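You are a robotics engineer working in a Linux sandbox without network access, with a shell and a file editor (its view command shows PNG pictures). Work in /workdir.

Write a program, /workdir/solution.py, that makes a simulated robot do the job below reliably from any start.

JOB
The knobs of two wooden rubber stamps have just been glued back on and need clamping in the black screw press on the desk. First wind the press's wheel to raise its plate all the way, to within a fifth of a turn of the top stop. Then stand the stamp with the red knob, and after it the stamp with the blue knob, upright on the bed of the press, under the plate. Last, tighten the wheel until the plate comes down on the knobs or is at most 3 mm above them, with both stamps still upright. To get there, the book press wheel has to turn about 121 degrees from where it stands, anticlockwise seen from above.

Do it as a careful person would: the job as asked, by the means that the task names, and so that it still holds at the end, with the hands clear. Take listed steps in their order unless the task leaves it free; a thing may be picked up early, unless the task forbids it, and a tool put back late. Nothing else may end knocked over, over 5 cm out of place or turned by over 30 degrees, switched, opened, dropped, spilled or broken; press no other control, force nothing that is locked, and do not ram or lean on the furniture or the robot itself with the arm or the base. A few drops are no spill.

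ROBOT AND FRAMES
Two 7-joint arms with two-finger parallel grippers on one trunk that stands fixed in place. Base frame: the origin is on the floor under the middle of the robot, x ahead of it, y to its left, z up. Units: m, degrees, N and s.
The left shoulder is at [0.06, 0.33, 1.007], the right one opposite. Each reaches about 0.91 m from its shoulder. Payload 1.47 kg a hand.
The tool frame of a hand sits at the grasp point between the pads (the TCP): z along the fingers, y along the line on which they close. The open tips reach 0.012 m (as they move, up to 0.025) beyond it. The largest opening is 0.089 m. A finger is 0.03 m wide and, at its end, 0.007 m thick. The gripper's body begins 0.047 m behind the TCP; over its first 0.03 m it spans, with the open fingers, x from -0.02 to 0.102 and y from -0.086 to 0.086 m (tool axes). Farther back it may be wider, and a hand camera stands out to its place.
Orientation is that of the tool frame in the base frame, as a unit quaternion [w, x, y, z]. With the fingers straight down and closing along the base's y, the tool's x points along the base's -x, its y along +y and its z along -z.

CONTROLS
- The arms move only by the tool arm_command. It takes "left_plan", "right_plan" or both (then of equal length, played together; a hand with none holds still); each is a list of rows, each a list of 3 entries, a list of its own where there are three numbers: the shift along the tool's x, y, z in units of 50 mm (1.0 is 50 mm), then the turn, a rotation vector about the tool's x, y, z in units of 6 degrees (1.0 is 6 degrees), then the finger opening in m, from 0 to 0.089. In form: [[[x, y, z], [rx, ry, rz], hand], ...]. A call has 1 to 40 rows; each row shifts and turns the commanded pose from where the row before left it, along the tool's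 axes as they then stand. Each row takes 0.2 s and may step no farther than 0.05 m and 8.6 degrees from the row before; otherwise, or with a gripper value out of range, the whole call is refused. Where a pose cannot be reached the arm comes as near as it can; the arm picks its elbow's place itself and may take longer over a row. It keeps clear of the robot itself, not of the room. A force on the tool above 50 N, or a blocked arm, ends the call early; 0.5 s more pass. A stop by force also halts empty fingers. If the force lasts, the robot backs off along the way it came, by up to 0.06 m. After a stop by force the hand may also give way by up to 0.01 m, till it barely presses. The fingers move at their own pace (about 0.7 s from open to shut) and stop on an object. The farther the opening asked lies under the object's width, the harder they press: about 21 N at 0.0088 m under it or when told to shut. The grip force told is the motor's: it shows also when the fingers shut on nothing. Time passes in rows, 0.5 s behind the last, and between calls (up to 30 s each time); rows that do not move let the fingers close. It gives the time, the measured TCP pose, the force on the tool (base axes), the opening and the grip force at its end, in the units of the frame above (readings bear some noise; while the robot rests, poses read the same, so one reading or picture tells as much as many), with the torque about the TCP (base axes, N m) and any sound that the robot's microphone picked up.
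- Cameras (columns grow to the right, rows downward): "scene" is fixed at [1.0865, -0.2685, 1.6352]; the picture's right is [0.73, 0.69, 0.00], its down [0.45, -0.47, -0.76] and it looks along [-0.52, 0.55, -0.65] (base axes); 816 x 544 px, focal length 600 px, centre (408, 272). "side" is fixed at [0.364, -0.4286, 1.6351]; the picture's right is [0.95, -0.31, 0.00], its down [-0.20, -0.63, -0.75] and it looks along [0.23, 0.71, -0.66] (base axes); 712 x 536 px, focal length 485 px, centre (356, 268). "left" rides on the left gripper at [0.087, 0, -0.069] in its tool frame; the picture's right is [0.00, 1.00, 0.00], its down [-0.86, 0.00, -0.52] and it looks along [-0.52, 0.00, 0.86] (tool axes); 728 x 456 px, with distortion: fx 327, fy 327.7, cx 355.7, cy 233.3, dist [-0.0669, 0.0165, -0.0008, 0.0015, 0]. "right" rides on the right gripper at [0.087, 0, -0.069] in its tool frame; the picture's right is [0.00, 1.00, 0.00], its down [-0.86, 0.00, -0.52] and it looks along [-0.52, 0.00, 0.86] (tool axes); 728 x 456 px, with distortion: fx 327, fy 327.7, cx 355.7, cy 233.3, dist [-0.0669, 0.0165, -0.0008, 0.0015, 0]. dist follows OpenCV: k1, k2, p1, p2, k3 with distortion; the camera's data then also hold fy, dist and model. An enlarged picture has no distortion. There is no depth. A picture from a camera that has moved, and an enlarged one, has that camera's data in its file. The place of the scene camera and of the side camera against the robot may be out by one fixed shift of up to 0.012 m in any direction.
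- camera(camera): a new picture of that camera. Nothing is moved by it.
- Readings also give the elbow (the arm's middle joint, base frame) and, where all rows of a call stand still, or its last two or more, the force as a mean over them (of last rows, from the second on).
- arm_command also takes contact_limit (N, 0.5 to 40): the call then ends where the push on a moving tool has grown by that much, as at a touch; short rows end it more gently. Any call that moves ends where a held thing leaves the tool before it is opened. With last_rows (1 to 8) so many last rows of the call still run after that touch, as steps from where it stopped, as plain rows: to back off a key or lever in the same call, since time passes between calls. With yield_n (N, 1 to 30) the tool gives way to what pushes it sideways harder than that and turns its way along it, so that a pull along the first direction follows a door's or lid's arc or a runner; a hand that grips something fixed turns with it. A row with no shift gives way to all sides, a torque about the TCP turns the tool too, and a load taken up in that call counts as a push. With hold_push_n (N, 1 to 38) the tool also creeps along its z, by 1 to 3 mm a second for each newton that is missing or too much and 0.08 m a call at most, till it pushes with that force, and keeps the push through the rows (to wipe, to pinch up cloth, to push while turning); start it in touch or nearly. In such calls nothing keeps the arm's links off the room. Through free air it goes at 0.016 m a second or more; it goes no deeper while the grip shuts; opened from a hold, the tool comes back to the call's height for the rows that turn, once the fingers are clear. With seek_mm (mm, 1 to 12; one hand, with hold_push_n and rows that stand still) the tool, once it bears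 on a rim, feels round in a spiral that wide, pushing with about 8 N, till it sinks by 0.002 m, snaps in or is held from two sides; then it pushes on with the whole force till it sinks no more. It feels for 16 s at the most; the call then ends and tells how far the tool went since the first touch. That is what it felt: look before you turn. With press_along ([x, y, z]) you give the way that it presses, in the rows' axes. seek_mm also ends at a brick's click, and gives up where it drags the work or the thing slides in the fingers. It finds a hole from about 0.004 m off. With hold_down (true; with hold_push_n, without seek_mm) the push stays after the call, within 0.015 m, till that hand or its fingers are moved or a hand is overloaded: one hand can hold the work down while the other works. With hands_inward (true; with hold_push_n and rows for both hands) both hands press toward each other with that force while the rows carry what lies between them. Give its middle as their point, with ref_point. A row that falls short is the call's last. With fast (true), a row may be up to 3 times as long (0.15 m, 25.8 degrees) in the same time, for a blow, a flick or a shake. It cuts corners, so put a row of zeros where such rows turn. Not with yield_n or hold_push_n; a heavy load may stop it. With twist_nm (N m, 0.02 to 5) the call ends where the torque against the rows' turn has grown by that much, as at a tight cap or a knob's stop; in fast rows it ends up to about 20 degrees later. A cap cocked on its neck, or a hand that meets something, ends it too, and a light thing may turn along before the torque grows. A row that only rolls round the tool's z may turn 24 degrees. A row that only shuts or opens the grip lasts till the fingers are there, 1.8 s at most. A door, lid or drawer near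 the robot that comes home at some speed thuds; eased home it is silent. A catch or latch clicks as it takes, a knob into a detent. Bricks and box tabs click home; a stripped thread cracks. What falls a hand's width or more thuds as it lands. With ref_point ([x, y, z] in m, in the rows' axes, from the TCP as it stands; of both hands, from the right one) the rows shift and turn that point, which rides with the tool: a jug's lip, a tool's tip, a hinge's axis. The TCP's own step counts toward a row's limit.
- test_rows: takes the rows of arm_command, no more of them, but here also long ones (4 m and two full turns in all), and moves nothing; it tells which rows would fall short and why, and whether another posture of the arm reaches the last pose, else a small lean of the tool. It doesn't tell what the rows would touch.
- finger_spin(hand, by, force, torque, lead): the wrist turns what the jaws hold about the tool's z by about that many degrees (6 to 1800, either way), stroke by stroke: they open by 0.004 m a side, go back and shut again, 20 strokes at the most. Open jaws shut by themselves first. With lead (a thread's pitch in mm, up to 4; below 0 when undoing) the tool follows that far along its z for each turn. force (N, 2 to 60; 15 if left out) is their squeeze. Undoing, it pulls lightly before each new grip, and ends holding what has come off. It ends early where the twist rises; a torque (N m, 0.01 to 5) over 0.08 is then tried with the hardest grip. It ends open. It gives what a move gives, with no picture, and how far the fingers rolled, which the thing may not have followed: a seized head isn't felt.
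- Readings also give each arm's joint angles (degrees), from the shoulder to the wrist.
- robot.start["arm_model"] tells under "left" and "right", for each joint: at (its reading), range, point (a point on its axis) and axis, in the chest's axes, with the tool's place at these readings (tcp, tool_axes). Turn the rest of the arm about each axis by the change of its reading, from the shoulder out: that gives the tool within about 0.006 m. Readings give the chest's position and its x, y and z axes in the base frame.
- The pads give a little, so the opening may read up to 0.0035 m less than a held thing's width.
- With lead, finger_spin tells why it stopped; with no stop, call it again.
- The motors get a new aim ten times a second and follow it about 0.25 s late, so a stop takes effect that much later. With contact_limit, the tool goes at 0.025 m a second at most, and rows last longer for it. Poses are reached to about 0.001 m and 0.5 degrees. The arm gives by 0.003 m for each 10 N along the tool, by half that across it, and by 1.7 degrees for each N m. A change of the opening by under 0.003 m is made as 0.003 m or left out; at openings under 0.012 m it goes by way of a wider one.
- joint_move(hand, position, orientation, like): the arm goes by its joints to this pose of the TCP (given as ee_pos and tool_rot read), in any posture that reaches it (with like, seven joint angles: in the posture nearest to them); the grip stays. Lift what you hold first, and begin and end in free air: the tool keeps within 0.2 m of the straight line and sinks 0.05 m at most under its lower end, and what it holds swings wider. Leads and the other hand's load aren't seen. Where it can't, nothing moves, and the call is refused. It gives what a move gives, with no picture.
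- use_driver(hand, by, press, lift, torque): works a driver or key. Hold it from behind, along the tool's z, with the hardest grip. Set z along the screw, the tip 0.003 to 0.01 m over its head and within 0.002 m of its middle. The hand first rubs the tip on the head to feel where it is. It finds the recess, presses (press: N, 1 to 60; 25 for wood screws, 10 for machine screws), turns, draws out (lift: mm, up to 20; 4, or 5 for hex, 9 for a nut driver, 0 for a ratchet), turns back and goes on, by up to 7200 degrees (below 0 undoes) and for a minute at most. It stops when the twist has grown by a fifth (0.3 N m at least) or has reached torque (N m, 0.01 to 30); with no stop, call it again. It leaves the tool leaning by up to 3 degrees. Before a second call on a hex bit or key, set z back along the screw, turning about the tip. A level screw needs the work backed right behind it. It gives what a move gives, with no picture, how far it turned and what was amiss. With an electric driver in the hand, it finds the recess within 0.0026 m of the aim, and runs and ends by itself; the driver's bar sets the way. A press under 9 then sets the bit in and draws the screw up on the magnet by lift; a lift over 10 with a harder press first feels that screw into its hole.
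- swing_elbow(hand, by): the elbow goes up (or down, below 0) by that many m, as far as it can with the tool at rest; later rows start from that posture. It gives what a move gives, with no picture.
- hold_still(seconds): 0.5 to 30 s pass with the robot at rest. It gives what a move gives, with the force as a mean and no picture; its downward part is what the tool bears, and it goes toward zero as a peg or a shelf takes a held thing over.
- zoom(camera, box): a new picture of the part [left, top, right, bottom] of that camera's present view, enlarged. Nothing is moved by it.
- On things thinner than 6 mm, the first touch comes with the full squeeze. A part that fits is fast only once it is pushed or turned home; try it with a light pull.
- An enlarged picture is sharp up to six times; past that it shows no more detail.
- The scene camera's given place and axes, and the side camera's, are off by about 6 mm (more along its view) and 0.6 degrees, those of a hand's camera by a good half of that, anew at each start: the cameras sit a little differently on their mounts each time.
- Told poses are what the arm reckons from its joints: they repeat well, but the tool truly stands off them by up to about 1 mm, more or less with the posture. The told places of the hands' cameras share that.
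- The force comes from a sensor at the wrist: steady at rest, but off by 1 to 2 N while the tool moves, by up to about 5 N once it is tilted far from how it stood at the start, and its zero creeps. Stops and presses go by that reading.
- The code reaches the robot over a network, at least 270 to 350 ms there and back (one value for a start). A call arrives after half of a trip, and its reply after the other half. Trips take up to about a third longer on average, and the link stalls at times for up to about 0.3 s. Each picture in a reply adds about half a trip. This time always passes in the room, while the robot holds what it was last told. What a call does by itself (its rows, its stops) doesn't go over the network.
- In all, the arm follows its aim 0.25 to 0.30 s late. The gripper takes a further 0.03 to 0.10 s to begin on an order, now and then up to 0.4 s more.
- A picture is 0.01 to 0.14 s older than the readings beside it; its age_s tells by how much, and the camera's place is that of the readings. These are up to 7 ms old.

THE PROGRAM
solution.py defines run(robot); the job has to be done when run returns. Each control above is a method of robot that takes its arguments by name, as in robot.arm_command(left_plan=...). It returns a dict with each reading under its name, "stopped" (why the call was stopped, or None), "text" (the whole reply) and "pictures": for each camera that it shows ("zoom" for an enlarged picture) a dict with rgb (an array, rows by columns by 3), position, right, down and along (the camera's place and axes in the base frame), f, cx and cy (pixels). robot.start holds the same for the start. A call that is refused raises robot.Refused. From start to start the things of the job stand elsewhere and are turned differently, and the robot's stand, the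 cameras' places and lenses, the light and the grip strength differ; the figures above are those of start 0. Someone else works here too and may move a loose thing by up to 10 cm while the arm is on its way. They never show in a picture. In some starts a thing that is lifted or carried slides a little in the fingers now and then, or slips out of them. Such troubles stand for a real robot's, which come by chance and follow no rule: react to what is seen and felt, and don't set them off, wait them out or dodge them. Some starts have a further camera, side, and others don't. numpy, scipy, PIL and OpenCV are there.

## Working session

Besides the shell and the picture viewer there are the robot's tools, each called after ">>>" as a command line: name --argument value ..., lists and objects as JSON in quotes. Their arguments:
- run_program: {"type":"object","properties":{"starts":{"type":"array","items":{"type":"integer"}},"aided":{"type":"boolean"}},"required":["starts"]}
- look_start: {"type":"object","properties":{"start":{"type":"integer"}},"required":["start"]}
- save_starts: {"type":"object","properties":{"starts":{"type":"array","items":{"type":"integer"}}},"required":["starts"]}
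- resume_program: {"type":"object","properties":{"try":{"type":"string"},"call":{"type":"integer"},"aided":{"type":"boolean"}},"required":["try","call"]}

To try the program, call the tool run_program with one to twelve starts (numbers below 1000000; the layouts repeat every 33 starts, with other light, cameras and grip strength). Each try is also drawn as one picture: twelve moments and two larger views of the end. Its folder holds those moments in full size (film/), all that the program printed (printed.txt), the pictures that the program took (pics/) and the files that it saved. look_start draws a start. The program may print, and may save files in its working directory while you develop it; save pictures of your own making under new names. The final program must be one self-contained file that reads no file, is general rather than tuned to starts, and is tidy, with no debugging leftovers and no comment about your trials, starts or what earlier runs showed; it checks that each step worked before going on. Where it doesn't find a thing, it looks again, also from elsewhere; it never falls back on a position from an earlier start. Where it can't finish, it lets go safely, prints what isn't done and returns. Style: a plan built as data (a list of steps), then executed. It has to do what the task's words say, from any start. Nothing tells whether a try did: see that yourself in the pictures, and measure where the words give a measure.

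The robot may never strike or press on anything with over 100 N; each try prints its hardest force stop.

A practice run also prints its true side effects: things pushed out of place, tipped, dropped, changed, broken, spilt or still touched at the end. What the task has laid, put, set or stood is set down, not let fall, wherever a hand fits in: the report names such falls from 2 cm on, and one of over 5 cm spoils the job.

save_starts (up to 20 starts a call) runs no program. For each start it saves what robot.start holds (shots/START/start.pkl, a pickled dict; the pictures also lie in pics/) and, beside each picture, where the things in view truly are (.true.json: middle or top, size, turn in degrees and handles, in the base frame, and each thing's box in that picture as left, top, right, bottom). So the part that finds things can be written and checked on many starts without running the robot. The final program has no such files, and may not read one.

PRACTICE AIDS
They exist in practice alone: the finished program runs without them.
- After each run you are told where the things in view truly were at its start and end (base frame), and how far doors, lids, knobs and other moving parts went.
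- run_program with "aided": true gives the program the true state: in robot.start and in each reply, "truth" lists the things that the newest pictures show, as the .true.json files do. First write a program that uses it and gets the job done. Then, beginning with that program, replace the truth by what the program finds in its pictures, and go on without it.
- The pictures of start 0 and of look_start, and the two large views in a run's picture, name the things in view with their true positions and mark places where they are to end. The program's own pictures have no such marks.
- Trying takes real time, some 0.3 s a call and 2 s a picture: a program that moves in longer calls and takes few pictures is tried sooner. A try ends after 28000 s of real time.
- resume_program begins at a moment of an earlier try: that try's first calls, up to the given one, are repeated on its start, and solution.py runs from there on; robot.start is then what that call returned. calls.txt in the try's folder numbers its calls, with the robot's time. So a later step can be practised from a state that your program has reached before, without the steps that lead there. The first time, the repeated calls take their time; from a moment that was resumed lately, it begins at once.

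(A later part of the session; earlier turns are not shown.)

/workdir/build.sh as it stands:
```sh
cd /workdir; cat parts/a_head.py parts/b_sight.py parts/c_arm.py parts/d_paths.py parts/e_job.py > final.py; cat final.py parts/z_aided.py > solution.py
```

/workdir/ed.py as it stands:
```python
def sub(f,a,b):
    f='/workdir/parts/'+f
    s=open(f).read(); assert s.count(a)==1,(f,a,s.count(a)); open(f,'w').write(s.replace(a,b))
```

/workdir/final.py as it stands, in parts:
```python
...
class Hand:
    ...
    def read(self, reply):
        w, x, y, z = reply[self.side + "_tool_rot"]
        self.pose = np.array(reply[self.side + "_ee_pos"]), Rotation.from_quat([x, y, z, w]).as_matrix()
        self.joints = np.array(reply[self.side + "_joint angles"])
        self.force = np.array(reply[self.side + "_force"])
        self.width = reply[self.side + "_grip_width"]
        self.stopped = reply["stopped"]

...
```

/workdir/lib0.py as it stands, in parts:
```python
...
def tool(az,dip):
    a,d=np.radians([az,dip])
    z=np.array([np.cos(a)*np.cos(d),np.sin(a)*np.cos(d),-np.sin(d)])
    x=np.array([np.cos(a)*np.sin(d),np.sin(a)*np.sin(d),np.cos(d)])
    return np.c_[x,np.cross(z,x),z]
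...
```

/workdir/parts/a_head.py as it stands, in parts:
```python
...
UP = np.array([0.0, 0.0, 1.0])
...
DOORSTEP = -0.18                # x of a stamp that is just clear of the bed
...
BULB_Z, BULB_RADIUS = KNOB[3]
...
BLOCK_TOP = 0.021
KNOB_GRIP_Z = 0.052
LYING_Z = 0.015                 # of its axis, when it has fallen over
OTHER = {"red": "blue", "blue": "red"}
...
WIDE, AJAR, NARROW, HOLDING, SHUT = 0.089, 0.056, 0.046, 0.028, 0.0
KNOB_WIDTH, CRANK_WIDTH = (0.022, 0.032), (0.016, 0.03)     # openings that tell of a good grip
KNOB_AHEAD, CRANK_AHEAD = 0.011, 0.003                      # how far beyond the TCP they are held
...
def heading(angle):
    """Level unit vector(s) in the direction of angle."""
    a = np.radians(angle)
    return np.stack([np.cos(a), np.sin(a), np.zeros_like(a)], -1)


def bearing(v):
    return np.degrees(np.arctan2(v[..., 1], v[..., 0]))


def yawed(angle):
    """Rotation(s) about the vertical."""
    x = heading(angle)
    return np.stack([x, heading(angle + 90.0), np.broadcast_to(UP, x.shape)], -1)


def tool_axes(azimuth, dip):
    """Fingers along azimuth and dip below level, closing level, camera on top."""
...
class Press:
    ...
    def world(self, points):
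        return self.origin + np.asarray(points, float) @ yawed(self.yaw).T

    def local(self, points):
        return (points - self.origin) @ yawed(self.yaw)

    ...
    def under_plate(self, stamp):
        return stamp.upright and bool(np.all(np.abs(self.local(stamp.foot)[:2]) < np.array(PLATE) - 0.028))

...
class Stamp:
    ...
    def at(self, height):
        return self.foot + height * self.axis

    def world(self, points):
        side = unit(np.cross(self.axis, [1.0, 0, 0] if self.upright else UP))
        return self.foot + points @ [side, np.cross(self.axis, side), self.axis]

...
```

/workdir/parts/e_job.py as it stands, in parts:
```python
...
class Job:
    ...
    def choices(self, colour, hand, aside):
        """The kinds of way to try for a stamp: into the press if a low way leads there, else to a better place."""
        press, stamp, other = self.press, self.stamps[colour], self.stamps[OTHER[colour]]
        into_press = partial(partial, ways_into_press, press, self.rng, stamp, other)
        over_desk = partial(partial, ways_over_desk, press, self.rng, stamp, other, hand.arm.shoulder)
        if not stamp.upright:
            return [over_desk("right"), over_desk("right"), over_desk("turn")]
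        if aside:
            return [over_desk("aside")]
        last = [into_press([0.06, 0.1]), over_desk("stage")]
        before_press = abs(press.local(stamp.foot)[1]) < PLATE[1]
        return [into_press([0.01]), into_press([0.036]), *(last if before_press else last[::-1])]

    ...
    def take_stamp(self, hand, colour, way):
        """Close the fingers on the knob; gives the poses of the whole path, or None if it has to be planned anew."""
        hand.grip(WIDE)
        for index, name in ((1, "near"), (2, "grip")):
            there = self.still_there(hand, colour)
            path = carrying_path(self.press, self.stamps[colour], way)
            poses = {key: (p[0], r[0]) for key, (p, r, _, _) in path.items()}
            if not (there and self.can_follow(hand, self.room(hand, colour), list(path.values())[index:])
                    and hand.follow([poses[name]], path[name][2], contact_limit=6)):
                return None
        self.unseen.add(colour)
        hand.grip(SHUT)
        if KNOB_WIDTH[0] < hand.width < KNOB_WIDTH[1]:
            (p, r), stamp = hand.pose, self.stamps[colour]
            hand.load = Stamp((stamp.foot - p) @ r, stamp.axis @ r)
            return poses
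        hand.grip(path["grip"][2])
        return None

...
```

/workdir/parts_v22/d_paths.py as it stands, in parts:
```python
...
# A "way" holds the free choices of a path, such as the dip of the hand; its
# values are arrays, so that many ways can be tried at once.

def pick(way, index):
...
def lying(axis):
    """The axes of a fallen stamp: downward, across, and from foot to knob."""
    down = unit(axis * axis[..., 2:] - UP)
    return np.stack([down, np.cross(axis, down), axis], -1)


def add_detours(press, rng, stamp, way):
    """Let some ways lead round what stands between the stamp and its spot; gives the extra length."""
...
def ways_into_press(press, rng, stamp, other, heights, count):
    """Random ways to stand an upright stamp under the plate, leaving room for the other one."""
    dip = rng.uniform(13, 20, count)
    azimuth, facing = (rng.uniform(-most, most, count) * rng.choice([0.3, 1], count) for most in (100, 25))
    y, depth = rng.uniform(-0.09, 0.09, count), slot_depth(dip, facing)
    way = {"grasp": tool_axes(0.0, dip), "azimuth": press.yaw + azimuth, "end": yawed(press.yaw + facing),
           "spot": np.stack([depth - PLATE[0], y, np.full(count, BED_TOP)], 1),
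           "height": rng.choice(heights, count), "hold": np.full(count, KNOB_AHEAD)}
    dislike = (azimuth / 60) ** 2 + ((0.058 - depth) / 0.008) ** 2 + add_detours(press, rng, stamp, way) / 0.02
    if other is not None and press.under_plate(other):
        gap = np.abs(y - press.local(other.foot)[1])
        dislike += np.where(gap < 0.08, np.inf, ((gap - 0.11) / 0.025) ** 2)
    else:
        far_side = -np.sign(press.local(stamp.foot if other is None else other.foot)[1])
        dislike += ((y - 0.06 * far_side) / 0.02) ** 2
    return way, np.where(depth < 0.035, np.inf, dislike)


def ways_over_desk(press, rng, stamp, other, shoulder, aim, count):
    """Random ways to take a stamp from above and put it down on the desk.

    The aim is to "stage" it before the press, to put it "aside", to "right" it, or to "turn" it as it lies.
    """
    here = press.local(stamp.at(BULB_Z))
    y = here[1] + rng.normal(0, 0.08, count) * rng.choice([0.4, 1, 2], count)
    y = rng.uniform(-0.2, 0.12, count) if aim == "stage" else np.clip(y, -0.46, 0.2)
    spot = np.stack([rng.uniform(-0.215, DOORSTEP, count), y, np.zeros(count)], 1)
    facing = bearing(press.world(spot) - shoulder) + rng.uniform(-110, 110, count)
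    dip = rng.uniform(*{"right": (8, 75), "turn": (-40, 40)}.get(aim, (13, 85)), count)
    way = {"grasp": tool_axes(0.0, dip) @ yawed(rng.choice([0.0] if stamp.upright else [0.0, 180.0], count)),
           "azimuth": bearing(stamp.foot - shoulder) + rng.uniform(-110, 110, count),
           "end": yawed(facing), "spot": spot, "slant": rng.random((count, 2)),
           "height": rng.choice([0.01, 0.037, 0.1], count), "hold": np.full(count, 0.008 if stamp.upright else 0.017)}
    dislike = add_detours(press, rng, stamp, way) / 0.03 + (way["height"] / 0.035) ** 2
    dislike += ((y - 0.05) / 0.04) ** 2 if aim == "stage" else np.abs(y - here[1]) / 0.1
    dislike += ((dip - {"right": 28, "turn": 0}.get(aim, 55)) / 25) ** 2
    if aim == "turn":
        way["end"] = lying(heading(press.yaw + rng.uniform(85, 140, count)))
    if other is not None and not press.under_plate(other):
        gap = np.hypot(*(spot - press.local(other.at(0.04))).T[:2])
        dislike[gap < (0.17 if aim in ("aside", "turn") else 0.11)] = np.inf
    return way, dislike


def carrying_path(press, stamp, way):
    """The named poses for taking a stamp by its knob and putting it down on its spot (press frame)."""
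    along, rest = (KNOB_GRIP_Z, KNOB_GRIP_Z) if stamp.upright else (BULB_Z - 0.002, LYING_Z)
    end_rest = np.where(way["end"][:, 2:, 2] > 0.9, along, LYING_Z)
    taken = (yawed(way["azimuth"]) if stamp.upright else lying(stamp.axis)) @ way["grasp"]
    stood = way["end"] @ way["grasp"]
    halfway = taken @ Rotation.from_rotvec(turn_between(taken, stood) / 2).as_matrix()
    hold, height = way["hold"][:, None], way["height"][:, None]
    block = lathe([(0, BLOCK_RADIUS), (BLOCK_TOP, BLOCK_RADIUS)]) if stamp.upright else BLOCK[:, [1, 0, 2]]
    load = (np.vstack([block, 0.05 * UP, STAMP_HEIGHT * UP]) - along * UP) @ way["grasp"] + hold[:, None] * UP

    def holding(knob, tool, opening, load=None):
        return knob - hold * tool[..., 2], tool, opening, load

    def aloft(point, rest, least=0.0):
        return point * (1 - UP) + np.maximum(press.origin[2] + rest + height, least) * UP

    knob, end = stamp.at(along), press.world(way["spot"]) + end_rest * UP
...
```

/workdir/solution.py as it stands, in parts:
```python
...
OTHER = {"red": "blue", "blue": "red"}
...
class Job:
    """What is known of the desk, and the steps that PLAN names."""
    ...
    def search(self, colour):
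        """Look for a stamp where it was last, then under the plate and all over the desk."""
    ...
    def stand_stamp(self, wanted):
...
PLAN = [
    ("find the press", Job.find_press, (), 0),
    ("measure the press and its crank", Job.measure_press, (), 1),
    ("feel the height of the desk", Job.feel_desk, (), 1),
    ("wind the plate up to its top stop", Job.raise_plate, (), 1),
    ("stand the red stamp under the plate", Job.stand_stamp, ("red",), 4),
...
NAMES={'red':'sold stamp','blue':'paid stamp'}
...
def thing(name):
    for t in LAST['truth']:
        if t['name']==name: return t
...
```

```bash
cd /workdir && python3 - <<'E'
from ed import sub
sub('d_paths.py','''    way = {"grasp": tool_axes(0.0, dip) @ yawed(rng.choice([0.0] if stamp.upright else [0.0, 180.0], count)),
''','''    roll, flip = (0.0, 0.0) if stamp.upright else (rng.normal(0, 20, count), rng.choice([0.0, 180.0], count))
    way = {"grasp": tool_axes(roll, dip) @ yawed(flip),
''')
sub('d_paths.py','''    dislike += ((dip - {"right": 28, "turn": 0}.get(aim, 55)) / 25) ** 2
''','''    dislike += ((dip - {"right": 28, "turn": 0}.get(aim, 55)) / 25) ** 2 + (roll / 25) ** 2
''')
E
sh build.sh
export OMP_NUM_THREADS=1; timeout 550 python3 mc.py leaning 1 25 > mc1.txt & timeout 550 python3 mc.py leaning 2 25 > mc2.txt; wait; cat mc1.txt mc2.txt
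```

```text
24 blue [-0.144  0.057] dir  64 z 0.28 other [ 0.064 -0.002] right 0s
16  red [-0.121 -0.143] dir 359 z 0.44 other [-0.121 -0.045] turn(3) right 3s
 7 blue [-0.141 -0.013] dir  51 z 0.37 other [0.061 0.068] right 1s
32  red [-0.113 -0.107] dir   7 z 0.44 other [-0.149 -0.23 ] turn(3) right 3s
20  red [-0.12  -0.166] dir  40 z 0.79 other [-0.116  0.021] right 0s
31  red [-0.124 -0.166] dir  59 z 0.72 other [-0.049 -0.096] right 1s
14 blue [-0.127 -0.095] dir  21 z 0.44 other [0.047 0.15 ] turn(3) right 4s
 2  red [-0.098 -0.185] dir  33 z 0.44 other [-0.129  0.004] turn(3) right 3s
25 blue [-0.141 -0.053] dir  49 z 0.37 other [0.061 0.108] right 1s
26 blue [-0.112 -0.028] dir 347 z 0.53 other [0.032 0.083] turn(3) right 3s
19 blue [-0.113  0.019] dir   7 z 0.59 other [0.033 0.036] turn(3) right 3s
23  red [-0.12  -0.182] dir  26 z 0.44 other [-0.103 -0.178] right 0s
20  red [-0.133 -0.159] dir 313 z 0.41 other [-0.103  0.013] right 0s
32 blue [-0.123 -0.018] dir 342 z 0.44 other [0.043 0.073] turn(3) right 3s
 6  red [-0.143 -0.137] dir 308 z 0.34 other [-0.053 -0.242] right 0s
 1  red [-0.142  0.073] dir  57 z 0.31 other [-0.009 -0.205] right 0s
23  red [-0.111 -0.133] dir 357 z 0.56 other [-0.111 -0.227] turn(3) right 3s
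18  red [-0.142 -0.045] dir  60 z 0.34 other [-0.012 -0.282] right 0s
30 blue [-0.121 -0.176] dir  49 z 0.83 other [0.041 0.231] right 1s
16 blue [-0.119  0.014] dir 349 z 0.44 other [0.039 0.041] FAIL 6s
18  red [-0.113 -0.115] dir   5 z 0.50 other [-0.041 -0.212] turn(3) right 3s
28  red [-0.13  -0.169] dir 317 z 0.44 other [-0.022 -0.123] right 0s
31  red [-0.114 -0.1  ] dir 355 z 0.44 other [-0.059 -0.162] turn(3) right 3s
32 blue [-0.146 -0.164] dir 302 z 0.24 other [0.066 0.219] right 0s
18 blue [-0.119 -0.171] dir 343 z 0.44 other [0.039 0.226] turn(3) right 3s
 3  red [-0.111 -0.189] dir  13 z 0.44 other [-0.149 -0.034] right 0s
19  red [-0.13   0.004] dir  40 z 0.44 other [-0.037 -0.169] turn(3) right 3s
30 blue [-0.121 -0.14 ] dir   3 z 0.44 other [0.041 0.195] turn(3) right 4s
16  red [-0.111 -0.07 ] dir   2 z 0.64 other [-0.131 -0.118] right 0s
30  red [-0.12   0.043] dir 339 z 0.44 other [-0.084 -0.202] turn(3) right 3s
14 blue [-0.145 -0.145] dir  60 z 0.28 other [0.065 0.2  ] right 1s
24  red [-0.147 -0.109] dir  64 z 0.14 other [-0.037 -0.27 ] right 1s
22 blue [-0.146 -0.057] dir  65 z 0.17 other [0.066 0.112] right 1s
19  red [-0.132  0.043] dir  38 z 0.41 other [-0.035 -0.208] turn(3) right 3s
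13  red [-0.115 -0.089] dir 341 z 0.47 other [-0.052 -0.082] turn(3) right 3s
29  red [-0.116 -0.07 ] dir 358 z 0.44 other [-0.097 -0.315] turn(3) right 3s
 5  red [-0.094 -0.192] dir  30 z 0.44 other [-0.064  0.109] turn(3) right 3s
29  red [-0.146  0.071] dir  50 z 0.28 other [-0.067 -0.456] right 0s
24  red [-0.113 -0.031] dir 349 z 0.59 other [-0.071 -0.348] right 1s
20  red [-0.121 -0.154] dir  55 z 0.50 other [-0.115  0.008] right 0s
20  red [-0.127  0.027] dir  34 z 0.44 other [-0.109 -0.172] turn(3) right 3s
29 blue [-0.133  0.004] dir 320 z 0.44 other [0.053 0.051] turn(3) right 4s
20 blue [-0.139 -0.16 ] dir 307 z 0.37 other [0.059 0.215] right 1s
27 blue [-0.111 -0.059] dir 352 z 0.59 other [0.031 0.114] right 1s
 2 blue [-0.133  0.091] dir  39 z 0.41 other [ 0.053 -0.036] FAIL 7s
 2  red [-0.136 -0.086] dir  47 z 0.37 other [-0.091 -0.095] turn(3) right 3s
25 blue [-0.119 -0.042] dir 345 z 0.44 other [0.039 0.097] turn(3) right 3s
22 blue [-0.127 -0.127] dir 324 z 0.44 other [0.047 0.182] turn(3) right 3s
 6  red [-0.122 -0.006] dir 330 z 0.44 other [-0.074 -0.373] turn(3) right 3s
20 blue [-0.145  0.013] dir  56 z 0.24 other [0.065 0.042] right 0s
```

```bash
cd /workdir && export OMP_NUM_THREADS=1; timeout 560 python3 mc.py fallen 11 100 > mc1.txt & timeout 560 python3 mc.py fallen 12 100 > mc2.txt; wait; cat mc1.txt mc2.txt | wc -l; cat mc1.txt mc2.txt | grep -E "FAIL|turn.*turn|far"
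```

```text
200
23  red [-0.103 -0.225] dir 353 z 0.00 other [-0.12  -0.135] FAIL 6s
30 blue [-0.126 -0.212] dir 326 z 0.00 other [0.046 0.267] FAIL 7s
28  red [-0.158 -0.11 ] dir  57 z 0.00 other [ 0.006 -0.182] FAIL 6s
30 blue [-0.149 -0.077] dir  55 z 0.00 other [0.069 0.132] FAIL 6s
23 blue [-0.121 -0.207] dir 346 z 0.00 other [0.041 0.262] FAIL 7s
30 blue [-0.163 -0.154] dir 287 z 0.00 other [0.083 0.209] FAIL 8s
21  red [-0.159 -0.427] dir  28 z 0.00 other [-0.023  0.08 ] far:right(4) 3s
 8 blue [-0.162  0.02 ] dir  78 z 0.00 other [0.082 0.035] FAIL 7s
20  red [-0.129 -0.222] dir  20 z 0.00 other [-0.108  0.076] other:aside(7) FAIL 13s
30  red [-0.104 -0.51 ] dir 301 z 0.00 other [-0.1   0.35] FAIL 6s
 2  red [-0.149 -0.124] dir 289 z 0.00 other [-0.078 -0.057] other:aside(7) FAIL 13s
13 blue [-0.157 -0.193] dir 280 z 0.00 other [0.077 0.248] FAIL 8s
18  red [-0.143 -0.195] dir 303 z 0.00 other [-0.011 -0.132] FAIL 6s
 4  red [-0.11 -0.41] dir 300 z 0.00 other [-0.105  0.139] far:right(4) 3s
14 blue [-0.162  0.12 ] dir  75 z 0.00 other [ 0.082 -0.065] FAIL 7s
15 blue [-0.068 -0.26 ] dir  16 z 0.00 other [-0.012  0.315] far:turn(6) right 6s
 2 blue [-0.161 -0.108] dir  47 z 0.00 other [0.081 0.163] FAIL 7s
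25  red [-0.159 -0.32 ] dir 274 z 0.00 other [-0.077  0.026] far:right(4) 3s
30 blue [-0.137 -0.218] dir 318 z 0.00 other [0.057 0.273] FAIL 8s
 5  red [-0.136 -0.423] dir 311 z 0.00 other [-0.022  0.34 ] far:right(4) 4s
```

```bash
cd /workdir && python3 - <<'E'
from ed import sub
s=open('parts/d_paths.py').read()
a=s.index('def ways_over_desk'); b=s.index('def carrying_path')
new='''def ways_over_desk(press, rng, stamp, other, shoulder, aim, count):
    """Random ways to take a stamp from above and put it down on the desk.

    The aim is to "stage" it before the press, to put it "aside", to "right" it, to "turn" it as it lies,
    or to "free" a knob that the fingers can't get round, by taking one end of the block.
    """
    here, stays_flat = press.local(stamp.at(BULB_Z)), aim in ("turn", "free")
    y = here[1] + rng.normal(0, 0.08, count) * rng.choice([0.4, 1, 2], count)
    y = rng.uniform(-0.2, 0.12, count) if aim == "stage" else np.clip(y, -0.46, 0.2)
    spot = np.stack([rng.uniform(-0.215, DOORSTEP, count), y, np.zeros(count)], 1)
    facing = bearing(press.world(spot) - shoulder) + rng.uniform(-110, 110, count)
    least, liked, most = {"right": (8, 28, 75), "turn": (-40, 0, 40), "free": (0, 0, 0)}.get(aim, (13, 55, 85))
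    dip = rng.uniform(least, most, count)
    roll, spin = (0.0, 0.0) if stamp.upright else (rng.normal(0, 20, count), rng.choice([0.0, 180.0], count))
    way = {"grasp": tool_axes(roll, dip) @ yawed(spin + 90 * (aim == "free")),
           "hold": np.full((count, 1), 0.008 if stamp.upright else 0.017) * UP,
           "azimuth": bearing(stamp.foot - shoulder) + rng.uniform(-110, 110, count), "slant": rng.random((count, 2)),
           "end": lying(heading(press.yaw + rng.uniform(85, 140, count))) if stays_flat else yawed(facing),
           "spot": spot, "height": rng.choice([0.01, 0.037, 0.1], count)}
    if aim == "free":
        to_knob = rng.choice([-0.027, 0.027], (count, 1)) * [0, 1, 0] + (LYING_GRIP_Z - BLOCK_TOP / 2) * UP
        way["hold"] += np.einsum("ni,nij->nj", to_knob, way["grasp"])
    dislike = add_detours(press, rng, stamp, way) / 0.03 + (way["height"] / 0.035) ** 2
    dislike += ((y - 0.05) / 0.04) ** 2 if aim == "stage" else np.abs(y - here[1]) / 0.1
    dislike += ((dip - liked) / 25) ** 2 + (roll / 25) ** 2
    if other is not None and not press.under_plate(other):
        gap = np.hypot(*(spot - press.local(other.at(0.04))).T[:2])
        dislike[gap < (0.17 if stays_flat or aim == "aside" else 0.11)] = np.inf
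    return way, dislike


'''
open('parts/d_paths.py','w').write(s[:a]+new+s[b:])
sub('d_paths.py','"hold": np.full(count, KNOB_AHEAD)}','"hold": np.full((count, 1), KNOB_AHEAD) * UP}')
sub('d_paths.py','(BULB_Z - 0.002, LYING_Z)','(LYING_GRIP_Z, LYING_Z)')
sub('d_paths.py','''    hold, height = way["hold"][:, None], way["height"][:, None]
''','''    height = way["height"][:, None]
''')
sub('d_paths.py','''@ way["grasp"] + hold[:, None] * UP''','''@ way["grasp"] + way["hold"][:, None]''')
sub('d_paths.py','''return knob - hold * tool[..., 2], tool, opening, load''','''return knob - np.einsum("nij,nj->ni", tool, way["hold"]), tool, opening, load''')
sub('d_paths.py','''# values are arrays, so that many ways can be tried at once.
''','''# values are arrays, so that many ways can be tried at once.  For a carry they
# are the tool's axes in the stamp's (grasp), the knob's place in the tool frame
# (hold), the stamp's axes and place at the end (end, spot), and the course.
''')
sub('a_head.py','''KNOB_GRIP_Z = 0.052
''','''KNOB_GRIP_Z, LYING_GRIP_Z = 0.052, 0.059
''')
sub('a_head.py','''KNOB_WIDTH, CRANK_WIDTH = (0.022, 0.032), (0.016, 0.03)     #''','''STAMP_WIDTH, CRANK_WIDTH = (0.018, 0.032), (0.016, 0.03)    #''')
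sub('e_job.py','KNOB_WIDTH[0] < hand.width < KNOB_WIDTH[1]','STAMP_WIDTH[0] < hand.width < STAMP_WIDTH[1]')
sub('e_job.py','''[over_desk("right"), over_desk("right"), over_desk("turn")]''','''[over_desk(aim) for aim in ("right", "right", "turn", "free")]''')
E
sh build.sh
export OMP_NUM_THREADS=1; timeout 560 python3 mc.py fallen 11 100 > mc1.txt & timeout 560 python3 mc.py fallen 12 100 > mc2.txt; wait; cat mc1.txt mc2.txt | wc -l; cat mc1.txt mc2.txt | grep -E "FAIL|turn.*turn|far|free"
```

```text
200
23  red [-0.103 -0.225] dir 353 z 0.00 other [-0.12  -0.135] free(4) right 4s
30 blue [-0.126 -0.212] dir 326 z 0.00 other [0.046 0.267] free(4) right 5s
17  red [-0.158 -0.35 ] dir 359 z 0.00 other [0.004 0.045] free(4) right 4s
28  red [-0.158 -0.11 ] dir  57 z 0.00 other [ 0.006 -0.182] free(4) right 5s
30 blue [-0.149 -0.077] dir  55 z 0.00 other [0.069 0.132] free(4) right 4s
28  red [-0.149 -0.332] dir   4 z 0.00 other [-0.003  0.04 ] free(4) right 5s
23 blue [-0.121 -0.207] dir 346 z 0.00 other [0.041 0.262] free(4) right 5s
30 blue [-0.163 -0.154] dir 287 z 0.00 other [0.083 0.209] free(4) right 6s
21  red [-0.159 -0.427] dir  28 z 0.00 other [-0.023  0.08 ] far:right(5) 4s
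 6  red [-0.137 -0.362] dir  80 z 0.00 other [-0.059 -0.017] free(4) right 4s
26  red [-0.194 -0.363] dir  40 z 0.00 other [ 0.03  -0.033] free(4) right 4s
 8 blue [-0.162  0.02 ] dir  78 z 0.00 other [0.082 0.035] free(4) right 5s
20  red [-0.198 -0.156] dir  88 z 0.00 other [-0.039  0.011] free(4) right 4s
20  red [-0.261 -0.094] dir 216 z 0.00 other [ 0.025 -0.052] free(4) right 4s
26  red [-0.173 -0.464] dir 330 z 0.00 other [0.009 0.068] free(4) right 4s
30  red [-0.173  0.118] dir  86 z 0.00 other [-0.03  -0.277] turn(3) turn(3) turn(3) right 7s
20  red [-0.129 -0.222] dir  20 z 0.00 other [-0.108  0.076] free(4) right 4s
30  red [-0.104 -0.51 ] dir 301 z 0.00 other [-0.1   0.35] free(4) right 4s
 2  red [-0.149 -0.124] dir 289 z 0.00 other [-0.078 -0.057] other:aside(9) free(4) right 14s
13 blue [-0.157 -0.193] dir 280 z 0.00 other [0.077 0.248] free(4) right 5s
18  red [-0.143 -0.195] dir 303 z 0.00 other [-0.011 -0.132] free(4) right 4s
10  red [-0.221 -0.328] dir 129 z 0.00 other [0.033 0.048] free(4) right 4s
14 blue [-0.162  0.12 ] dir  75 z 0.00 other [ 0.082 -0.065] free(4) right 5s
15 blue [-0.068 -0.26 ] dir  16 z 0.00 other [-0.012  0.315] free(4) right 4s
 2 blue [-0.161 -0.108] dir  47 z 0.00 other [0.081 0.163] free(4) right 5s
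31  red [-0.165 -0.146] dir 287 z 0.00 other [-0.008 -0.116] other:aside(9) free(4) right 15s
30 blue [-0.137 -0.218] dir 318 z 0.00 other [0.057 0.273] free(4) right 6s
```

```bash
cd /workdir && cat > parts/x_topple.py <<'E'

class Done(Exception): pass
_ch=Job.choices; MODE={'topple':False}
def topple_ways(job,colour,hand,a,count):
    way,dis=ways_over_desk(job.press,job.rng,job.stamps[colour],job.stamps[OTHER[colour]],hand.arm.shoulder,'stage' if MODE['kind']!='flat' else 'aside',count)
    dis=np.where(np.isfinite(dis),0.,np.inf)
    if MODE['kind']=='flat': dis=np.where(np.hypot(*(way['spot']-job.press.local(job.stamps[OTHER[colour]].foot)).T[:2])>.09,np.abs(way['spot'][:,1]-job.press.local(job.stamps[colour].foot)[1])*10,np.inf)
    way['end']=lying(heading(job.press.yaw+a+job.rng.uniform(-10,10,count))); way['spot'][:,2]=0.025; way['height'][:]=0.06
    way['spot'][:,0]=np.clip(-.2+.025*np.cos(np.radians(a)),-.225,-.181)
    if MODE['kind']=='lean': way['spot'][:,0]=-.128; way['spot'][:,2]=0.04
    if MODE['kind']=='near': way['spot'][:,0]=-.153; way['spot'][:,2]=0.035
    way['grasp']=tool_axes(0.0,job.rng.uniform(10,50,count))
    return way,dis
def ch(self,colour,hand,aside):
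    if MODE['topple']: return [partial(topple_ways,self,colour,hand,MODE['a']+d) for d in (0,15,-15,30,-30,60,-60,120,180)]
    if self.stamps[colour].upright and not aside: raise Done
    r=_ch(self,colour,hand,aside)
    return r[::-1] if MODE['free'] else r
Job.choices=ch
_sd=Job.set_down
def sd(self,hand):
    r=_sd(self,hand); MODE['free']=MODE['topple'] and MODE['kind']=='flat'; MODE['topple']=False; return r
Job.set_down=sd
def trial(job,colour,k):
    rng=np.random.default_rng(int(job.press.origin.sum()*1e6)+k); kind=['flat','near','lean','lean'][k]
    MODE.update(topple=True,a=rng.uniform(0,360) if kind=='flat' else rng.uniform(35,65)*rng.choice([1,-1]) if kind=='near' else rng.uniform(-45,45),kind=kind); print('TRIAL',colour,MODE); job.search(colour)
    try: job.stand_stamp(colour)
    except Done:
        job.unseen.add(colour); job.search(colour); t=thing(NAMES[colour]); print('RESULT',t and (t['centre'],t['tilt']))
PLAN[4:]=[('trial',trial,(c,k),4+k) for k,c in enumerate(['blue','blue','blue','blue'])]
E
sh build.sh; cat parts/x_topple.py >> solution.py
```

```text
(no output)
```

>>> run_program --starts '[1,6,30,20]' --aided true

```text
start 1: the program ran to its end; ended at 595 s after 303 calls; force stops 1, the hardest at 68 N; side effects: none; picture: runs/024_start1/film.png
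truly, at the start (base frame, m): book press wheel middle [0.786, 0.215, 1.046], turned to 140.5 degrees (shut 0.0, open 1425.0); sold stamp middle [0.538, -0.171, 0.8], turned 121.0 degrees; paid stamp middle [0.639, 0.078, 0.8], turned -101.0 degrees
truly, at the end (base frame, m): book press wheel middle [0.79, 0.204, 1.046], turned to 0.2 degrees (shut 0.0, open 1425.0); sold stamp middle [0.538, -0.171, 0.8], turned 121.0 degrees; book press bed top [0.79, 0.21, 0.786], turned -90.0 degrees; paid stamp middle [0.578, 0.055, 0.8], turned -57.0 degrees; book press platen middle [0.79, 0.21, 0.893], slid to 0.0 (shut 0.0, open 0.099)
truly, parts that move: book press wheel turns from 0 (shut) to 1425 (open) degrees: 140.5 at the start, 0.1 to 140.5 on the way, 0.2 at the end; book press platen slides from 0 (shut) to 99 (open) mm: 9.8 at the start, 0 to 9.8 on the way, 0 at the end; top low filing cabinet drawer slides from 0 (shut) to 465 (open) mm: 0 at the start, 0 to 0 on the way, 0 at the end; typewriter q key slides from 0 (shut) to 5 (open) mm: -0 at the start, -0 to -0 on the way, -0 at the end; typewriter a key slides from 0 (shut) to 5 (open) mm: -0 at the start, -0 to -0 on the way, -0 at the end; typewriter z key slides from 0 (shut) to 5 (open) mm: -0 at the start, -0 to -0 on the way, -0 at the end; typewriter w key slides from 0 (shut) to 5 (open) mm: -0 at the start, -0 to -0 on the way, -0 at the end; typewriter s key slides from 0 (shut) to 5 (open) mm: -0 at the start, -0 to -0 on the way, -0 at the end
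TRIAL blue {'topple': True, 'a': 197.53307266738827, 'kind': 'flat'}
RESULT ([0.602, 0.08, 0.8], 0)
TRIAL blue {'topple': True, 'a': np.float64(60.86722463605422), 'kind': 'near', 'free': False}
RESULT ([0.579, 0.302, 0.8], 0)
TRIAL blue {'topple': True, 'a': 27.717176047131446, 'kind': 'lean', 'free': False}
RESULT ([0.574, 0.051, 0.8], 0)
TRIAL blue {'topple': True, 'a': 36.83253811559729, 'kind': 'lean', 'free': False}
RESULT ([0.578, 0.055, 0.8], 0)
Done: both stamps stand under the plate, which is down on their knobs.

start 6: the program ran to its end; ended at 730 s after 409 calls; force stops 0; side effects: none; picture: runs/024_start6/film.png
truly, at the start (base frame, m): book press wheel middle [0.786, 0.365, 1.046], turned to 140.5 degrees (shut 0.0, open 1425.0); sold stamp middle [0.638, -0.089, 0.8], turned -168.0 degrees; paid stamp middle [0.594, -0.019, 0.8], turned -132.0 degrees
truly, at the end (base frame, m): book press wheel middle [0.79, 0.354, 1.046], turned to 0.0 degrees (shut 0.0, open 1425.0); sold stamp middle [0.638, -0.089, 0.8], turned -168.0 degrees; paid stamp middle [0.587, 0.179, 0.8], turned -16.0 degrees; book press platen middle [0.79, 0.36, 0.893], slid to 0.0 (shut 0.0, open 0.099)
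truly, parts that move: book press wheel turns from 0 (shut) to 1425 (open) degrees: 140.5 at the start, 0 to 141 on the way, 0 at the end; book press platen slides from 0 (shut) to 99 (open) mm: 9.8 at the start, 0 to 9.8 on the way, 0 at the end; top low filing cabinet drawer slides from 0 (shut) to 465 (open) mm: 0 at the start, 0 to 0 on the way, 0 at the end; typewriter q key slides from 0 (shut) to 5 (open) mm: -0 at the start, -0 to -0 on the way, -0 at the end; typewriter a key slides from 0 (shut) to 5 (open) mm: -0 at the start, -0 to -0 on the way, -0 at the end; typewriter w key slides from 0 (shut) to 5 (open) mm: -0 at the start, -0 to -0 on the way, -0 at the end; typewriter z key slides from 0 (shut) to 5 (open) mm: -0 at the start, -0 to -0 on the way, -0 at the end; typewriter s key slides from 0 (shut) to 5 (open) mm: -0 at the start, -0 to -0 on the way, -0 at the end
TRIAL blue {'topple': True, 'a': 288.66286346208824, 'kind': 'flat'}
RESULT ([0.603, 0.062, 0.8], 0)
TRIAL blue {'topple': True, 'a': np.float64(48.512516464172464), 'kind': 'near', 'free': False}
RESULT ([0.621, 0.1, 0.8], 0)
TRIAL blue {'topple': True, 'a': -32.513418512909354, 'kind': 'lean', 'free': False}
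RESULT ([0.607, 0.13, 0.8], 0)
TRIAL blue {'topple': True, 'a': 43.40918705824889, 'kind': 'lean', 'free': False}
RESULT ([0.587, 0.179, 0.8], 0)
Done: both stamps stand under the plate, which is down on their knobs.

start 30: the program ran to its end; ended at 757 s after 408 calls; force stops 0; side effects: none; picture: runs/024_start30/film.png
truly, at the start (base frame, m): book press wheel middle [0.814, -0.298, 1.046], turned to 140.5 degrees (shut 0.0, open 1425.0); sold stamp middle [0.403, -0.494, 0.8], turned 107.0 degrees; paid stamp middle [0.556, -0.273, 0.8], turned -60.0 degrees
truly, at the end (base frame, m): book press wheel middle [0.809, -0.309, 1.046], turned to 0.1 degrees (shut 0.0, open 1425.0); sold stamp middle [0.403, -0.494, 0.8], turned 107.0 degrees; paid stamp middle [0.521, -0.325, 0.8], turned -3.0 degrees; book press platen middle [0.813, -0.304, 0.893], slid to 0.0 (shut 0.0, open 0.099); typewriter z key middle [0.331, -0.665, 0.802], slid to -0.0 (shut 0.0, open 0.005); typewriter a key middle [0.356, -0.677, 0.81], slid to -0.0 (shut 0.0, open 0.005); typewriter q key middle [0.38, -0.689, 0.818], slid to -0.0 (shut 0.0, open 0.005); typewriter x key middle [0.314, -0.681, 0.802], slid to -0.0 (shut 0.0, open 0.005); typewriter s key middle [0.339, -0.693, 0.81], slid to -0.0 (shut 0.0, open 0.005); typewriter w key middle [0.364, -0.705, 0.818], slid to -0.0 (shut 0.0, open 0.005)
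truly, parts that move: book press wheel turns from 0 (shut) to 1425 (open) degrees: 140.5 at the start, 0.1 to 140.5 on the way, 0.1 at the end; book press platen slides from 0 (shut) to 99 (open) mm: 9.8 at the start, 0 to 9.8 on the way, 0 at the end; top low filing cabinet drawer slides from 0 (shut) to 465 (open) mm: 0 at the start, 0 to 0 on the way, 0 at the end; typewriter a key slides from 0 (shut) to 5 (open) mm: -0 at the start, -0 to -0 on the way, -0 at the end; typewriter q key slides from 0 (shut) to 5 (open) mm: -0 at the start, -0 to -0 on the way, -0 at the end; typewriter z key slides from 0 (shut) to 5 (open) mm: -0 at the start, -0 to -0 on the way, -0 at the end; typewriter w key slides from 0 (shut) to 5 (open) mm: -0 at the start, -0 to -0 on the way, -0 at the end; typewriter s key slides from 0 (shut) to 5 (open) mm: -0 at the start, -0 to -0 on the way, -0 at the end
TRIAL blue {'topple': True, 'a': 241.97733413838694, 'kind': 'flat'}
RESULT ([0.669, -0.176, 0.8], 0)
TRIAL blue {'topple': True, 'a': np.float64(-56.73415475959061), 'kind': 'near', 'free': False}
RESULT ([0.574, -0.238, 0.8], 0)
TRIAL blue {'topple': True, 'a': 21.291091944392974, 'kind': 'lean', 'free': False}
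RESULT ([0.496, -0.354, 0.8], 0)
TRIAL blue {'topple': True, 'a': -16.194367398366055, 'kind': 'lean', 'free': False}
RESULT ([0.521, -0.325, 0.8], 0)
Done: both stamps stand under the plate, which is down on their knobs.

start 20: the program ran to its end; ended at 1035 s after 479 calls; force stops 0; side effects: stamp paid tipped; picture: runs/024_start20/film.png
truly, at the start (base frame, m): book press wheel middle [0.368, 0.814, 1.046], turned to 140.5 degrees (shut 0.0, open 1425.0); sold stamp middle [0.409, 0.496, 0.8], turned 162.0 degrees; paid stamp middle [0.311, 0.543, 0.8], turned -158.0 degrees
truly, at the end (base frame, m): book press wheel middle [0.379, 0.809, 1.046], turned to 0.0 degrees (shut 0.0, open 1425.0); sold stamp middle [0.409, 0.496, 0.8], turned 162.0 degrees; paid stamp middle [0.167, 0.805, 0.782], turned -122.0 degrees
truly, parts that move: book press wheel turns from 0 (shut) to 1425 (open) degrees: 140.5 at the start, 0 to 140.5 on the way, 0 at the end; book press platen slides from 0 (shut) to 99 (open) mm: 9.8 at the start, 0 to 9.8 on the way, 0 at the end; top low filing cabinet drawer slides from 0 (shut) to 465 (open) mm: 0 at the start, 0 to 0 on the way, 0 at the end; typewriter q key slides from 0 (shut) to 5 (open) mm: -0 at the start, -0 to -0 on the way, -0 at the end; typewriter a key slides from 0 (shut) to 5 (open) mm: -0 at the start, -0 to -0 on the way, -0 at the end; typewriter z key slides from 0 (shut) to 5 (open) mm: -0 at the start, -0 to -0 on the way, -0 at the end; typewriter s key slides from 0 (shut) to 5 (open) mm: -0 at the start, -0 to -0 on the way, -0 at the end; typewriter x key slides from 0 (shut) to 5 (open) mm: -0 at the start, -0 to -0 on the way, -0 at the end
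TRIAL blue {'topple': True, 'a': 198.8801099453006, 'kind': 'flat'}
RESULT ([0.271, 0.638, 0.8], 0)
TRIAL blue {'topple': True, 'a': np.float64(37.68136608922826), 'kind': 'near', 'free': False}
Could not trial: the blue stamp is out of reach.
TRIAL blue {'topple': True, 'a': np.float64(37.68136608922826), 'kind': 'near', 'free': False}
Could not trial: the blue stamp is out of reach.
TRIAL blue {'topple': True, 'a': np.float64(37.68136608922826), 'kind': 'near', 'free': False}
Could not trial: the blue stamp is out of reach.
TRIAL blue {'topple': True, 'a': np.float64(37.68136608922826), 'kind': 'near', 'free': False}
Could not trial: the blue stamp is out of reach.
TRIAL blue {'topple': True, 'a': np.float64(37.68136608922826), 'kind': 'near', 'free': False}
Could not trial: the blue stamp is out of reach.
TRIAL blue {'topple': True, 'a': np.float64(37.68136608922826), 'kind': 'near', 'free': False}
Could not trial: the blue stamp is out of reach.
TRIAL blue {'topple': True, 'a': np.float64(37.68136608922826), 'kind': 'near', 'free': False}
Could not trial: the blue stamp is out of reach.
TRIAL blue {'topple': True, 'a': np.float64(37.68136608922826), 'kind': 'near', 'free': False}
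Could not trial: the blue stamp is out of reach.
TRIAL blue {'topple': True, 'a': np.float64(37.68136608922826), 'kind': 'near', 'free': False}
Could not trial: the blue stamp is out of reach.
Not done: trial; trial; trial.
```

```bash
cd /workdir; grep -n -B14 -A14 -E "over 50|above 50|force on the tool (was|rose|went)|50 N|68" runs/024_start1/log.txt | grep -v ROUTE | cut -c1-260 | grep -n -B14 -A14 -E "stopped in row.*(force|block)" | head -5; grep -n "stopped" runs/024_start1/log.txt | grep -v "changed by as much" | cut -c1-300
```

```text
32-39-  PRESS [0.787  0.2079 0.7591] 0.5 match 0.255 ('err', array([-3. , -2.1, -0.9]), 0.5)
33-40-  PRESS [0.7876 0.2077 0.759 ] 0.1 match 0.118 ('err', array([-2.4, -2.3, -1. ]), 0.1)
34-41-  CRANK 129.0 (was None) clear 1.28 ('err -0.4', 'now 140.5', array([-2.4, -2.3, -1. ]))
35-42-  STAMP red None ('true', [0.538, -0.171, 0.8], 0, '')
36-43-  STAMP blue None ('true', [0.639, 0.078, 0.8], 0, '')
247:#152 282 arm_c l [0.6068 0.3354 0.8514] F [-5.8  3.5  0.3] w 0.0273 [-22  31   9 100  37  67  36]  stopped in row 30 (left hand): the force on the tool passed its limit at 68 N (the readings are from after the 
```

```bash
cd /workdir && awk '/TRIAL/{n++} n==2' runs/024_start20/log.txt | grep -v joint | grep -v ROUTE | cut -c1-210 | head -90
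```

```text
TRIAL blue {'topple': True, 'a': np.float64(37.68136608922826), 'kind': 'near', 'free': False}
  WAY   0.0s ({'tcp': [0.232, 0.579, 0.905]}, array([  -5.,  -37.,  -23.,  165.,  116.,  -33., -101.]))
#186 picture left
  STAMP red (array([-0.199, -0.253,  0.   ]), array([0., 0., 1.])) ('true', [0.409, 0.496, 0.8], 0, 'err [ 2.6 -2.2  0.8]')
  STAMP blue (array([-0.196, -0.052,  0.   ]), array([0., 0., 1.])) ('true', [0.271, 0.638, 0.8], 0, 'err [-0.1  0.5  0.8]')
  WAY topple_ways  2.3s None
  WAY topple_ways  2.3s None
  WAY topple_ways  2.1s None
  WAY topple_ways  2.3s None
  WAY topple_ways  2.2s None
  WAY topple_ways  0.7s ({'grasp': [0.692, 0.0, -0.722], 'hold': [0.0, 0.0, 0.008], 'azimuth': 117.487, 'slant': [0.083, 0.507], 'end': [-0.743, 0.669, 0.0], 'spot': [-0.153, 0.111, 0.035], 'height': 0.06, 'via
#200 picture left
  STAMP red None ('true', [0.409, 0.496, 0.8], 0, '')
  STAMP blue (array([-0.198, -0.051,  0.   ]), array([0., 0., 1.])) ('true', [0.271, 0.638, 0.8], 0, 'err [-1.6 -0.8  0.8]')
#201 360 arm_c l [0.2721 0.6327 0.864 ] F [ 0.1 -0.1  0.7] w 0.0559 [-54 -10  18 153 -60  48 129]   
#202 picture left
  STAMP red None ('true', [0.409, 0.496, 0.8], 0, '')
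  STAMP blue (array([-0.198, -0.052,  0.   ]), array([0., 0., 1.])) ('true', [0.271, 0.638, 0.8], 0, 'err [-1.5 -1.1  0.8]')
#203 364 arm_c l [0.2723 0.6324 0.8193] F [-0.1 -0.1  0.6] w 0.0559 [-54  -1  18 152 -70  46 140]   
#204 365 arm_c l [0.2724 0.6323 0.8194] F [ 0.2 -0.5  0.8] w 0.0273 [-54  -1  18 152 -69  46 140]   
#205 picture left
  HELD 0.0747 (1, array([-9.6, -0. , 17.7]))
#206 368 arm_c l [0.2715 0.6319 0.8786] F [-0.2 -0.5 -0.2] w 0.0275 [-52 -13  17 153 -57  49 125]   
#207 374 arm_c l [0.1419 0.8239 0.827 ] F [ 0.2 -0.3  0. ] w 0.0275 [-78  44 -22  84  42  96  26]   
#208 picture left
  HELD 0.0659 (86, array([-21.7,  -0.5,  34.1]))
#209 377 arm_c l [0.1421 0.8242 0.8016] F [ 0.2 -0.2  1.1] w 0.0275 [-79  47 -22  84  42  94  25]  stopped in row 9 (left hand): the force on the tool changed by as much as was asked; the commanded pose now li 
#210 379 arm_c l [0.1405 0.821  0.7999] F [-1.8 -5.8  0.4] w 0.0556 [-79  47 -22  85  42  94  25]   
#211 picture left
  STAMP red None ('true', [0.409, 0.496, 0.8], 0, '')
  STAMP blue (array([-0.147,  0.104,  0.014]), array([-0.77,  0.64, -0.01])) ('true', [0.167, 0.805, 0.782], 108, 'err [-2.5  4.  -7.3]')
#212 381 arm_c l [0.1256 0.8387 0.9013] F [ 0.4 -0.2  0.4] w 0.0559 [-81  42 -23  76  40 106  30]   
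  WAY ways_over_desk right 1.4s None
  WAY ways_over_desk right 1.4s None
  WAY ways_over_desk turn 1.5s None
  WAY ways_over_desk free 0.5s ({'grasp': [0.976, -0.219, 0.0], 'hold': [-0.026, 0.048, 0.023], 'azimuth': 173.942, 'slant': [0.32, 0.555], 'end': [-0.733, 0.68, 0.0], 'spot': [-0.211, 0.143, 0.0], 'height': 0.
#220 397 arm_c l [0.1296 0.7273 0.8836] F [ 0.2 -0.1  0.8] w 0.0888 [-76 -12  -6 148  10  34 140]   
#221 picture left
  STAMP red None ('true', [0.409, 0.496, 0.8], 0, '')
  STAMP blue (array([-0.142,  0.103,  0.025]), array([-0.79,  0.59, -0.18])) ('true', [0.167, 0.805, 0.782], 108, 'err [ 0.8  4.6 -3.5]')
#222 402 arm_c l [0.1582 0.7689 0.835 ] F [ 0.3 -0.2  0.5] w 0.0456 [-75   8 -10 133  33  42 123]   
#223 picture left
  STAMP red None ('true', [0.409, 0.496, 0.8], 0, '')
  STAMP blue (array([-0.204,  0.118,  0.031]), array([ 0.49,  0.83, -0.28])) ('true', [0.167, 0.805, 0.782], 108, 'err [ -2.4 -19.6  -1.6]')
#224 picture left
  STAMP red None ('true', [0.409, 0.496, 0.8], 0, '')
  STAMP blue (array([-0.205,  0.126,  0.029]), array([ 0.59,  0.76, -0.26])) ('true', [0.167, 0.805, 0.782], 108, 'err [ -4.8 -16.5  -2. ]')
#225 406 arm_c l [0.1474 0.7682 0.9436] F [ 0.3 -0.2  0.5] w 0.0456 [-75  -4 -13 127  23  58 132]   
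#226 407 arm_c l [0.1476 0.7683 0.9433] F [ 0.3 -0.1  0.4] w 0.0556 [-75  -4 -13 127  23  58 132]   
  WAY ways_over_desk right 1.0s None
  WAY ways_over_desk right 1.0s None
  WAY ways_over_desk turn 0.4s ({'grasp': [0.847, -0.033, 0.531], 'hold': [0.0, 0.0, 0.017], 'azimuth': 188.989, 'slant': [0.672, 0.661], 'end': [-0.82, 0.573, 0.0], 'spot': [-0.213, -0.07, 0.0], 'height': 0.1,
#241 433 arm_c l [0.122  0.76   0.8779] F [ 0.  -0.3  0.5] w 0.0888 [ -36   40  -76  116 -117  -65  -97]   
#242 picture left
  STAMP red None ('true', [0.409, 0.496, 0.8], 0, '')
  STAMP blue (array([-0.128,  0.105,  0.014]), array([-0.91,  0.41, -0.  ])) ('true', [0.167, 0.805, 0.782], 108, 'err [ 4.5  8.  -7.3]')
#243 picture left
  STAMP red None ('true', [0.409, 0.496, 0.8], 0, '')
  STAMP blue (array([-0.127,  0.105,  0.015]), array([-0.92,  0.4 , -0.02])) ('true', [0.167, 0.805, 0.782], 108, 'err [ 4.5  8.7 -7. ]')
#244 437 arm_c l [0.1146 0.7546 0.9865] F [ 0.7 -0.1  0.5] w 0.0888 [ -31   34  -86  105 -127  -76  -86]   
  WAY ways_over_desk right 0.5s ({'grasp': [0.69, -0.217, -0.691], 'hold': [0.0, 0.0, 0.017], 'azimuth': 57.69, 'slant': [0.517, 0.431], 'end': [0.0, 0.0, 1.0], 'spot': [-0.207, 0.16, 0.0], 'height': 0.037, 'vi
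#251 picture left
  STAMP red None ('true', [0.409, 0.496, 0.8], 0, '')
  STAMP blue (array([-0.139,  0.103,  0.014]), array([-0.82,  0.57,  0.  ])) ('true', [0.167, 0.805, 0.782], 108, 'err [ 1.5  5.9 -7.4]')
#252 picture left
  STAMP red None ('true', [0.409, 0.496, 0.8], 0, '')
  STAMP blue (array([-0.139,  0.103,  0.014]), array([-0.82,  0.57,  0.  ])) ('true', [0.167, 0.805, 0.782], 108, 'err [ 1.5  5.7 -7.4]')
#253 451 arm_c l [0.047  0.7828 0.977 ] F [ 0.4 -0.4  0.4] w 0.0888 [ -93   33  -28   88 -129  -85   25]   
  WAY ways_over_desk right 1.0s None
  WAY ways_over_desk right 1.1s None
  WAY ways_over_desk turn 1.3s None
  WAY ways_over_desk free 0.5s ({'grasp': [0.964, -0.266, 0.0], 'hold': [-0.026, 0.048, 0.024], 'azimuth': 77.417, 'slant': [0.986, 0.341], 'end': [-0.997, 0.083, 0.0], 'spot': [-0.194, 0.2, 0.0], 'height': 0.0
#260 picture left
  STAMP red None ('true', [0.409, 0.496, 0.8], 0, '')
  STAMP blue (array([-0.127,  0.106,  0.014]), array([-0.92,  0.39, -0.01])) ('true', [0.167, 0.805, 0.782], 108, 'err [ 4.1  9.5 -7.3]')
#261 468 arm_c l [0.1598 0.7663 0.834 ] F [-0.1 -0.3  0.4] w 0.0459 [ -58   35  -43  107 -126  -58  -80]   
#262 picture left
  STAMP red None ('true', [0.409, 0.496, 0.8], 0, '')
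  STAMP blue None ('true', [0.167, 0.805, 0.782], 108, '')
#263 picture left
  STAMP red None ('true', [0.409, 0.496, 0.8], 0, '')
  STAMP blue None ('true', [0.167, 0.805, 0.782], 108, '')
#264 472 arm_c l [0.1495 0.765  0.942 ] F [ 0.3 -0.5  0.3] w 0.0459 [ -54   28  -50   99 -136  -69  -69]   
#265 473 arm_c l [0.1494 0.765  0.9423] F [ 0.2 -0.4  0.4] w 0.0559 [ -54   28  -50   99 -136  -69  -69]   
  WAY   0.0s ({'tcp': [0.103, 0.758, 0.899]}, array([ -75.,   17.,  -42.,  134., -103.,  -56.,   44.]))
#273 487 arm_c l [0.103  0.7575 0.8987] F [ 0.4 -0.4  0.3] w 0.0888 [ -74   17  -43  134 -102  -56   44]   
#274 picture left
  STAMP red None ('true', [0.409, 0.496, 0.8], 0, '')
  STAMP blue (array([-0.146,  0.103,  0.014]), array([-0.77,  0.64, -0.  ])) ('true', [0.167, 0.805, 0.782], 108, 'err [-1.1  3.3 -7.3]')
  WAY ways_over_desk right 1.2s None
```

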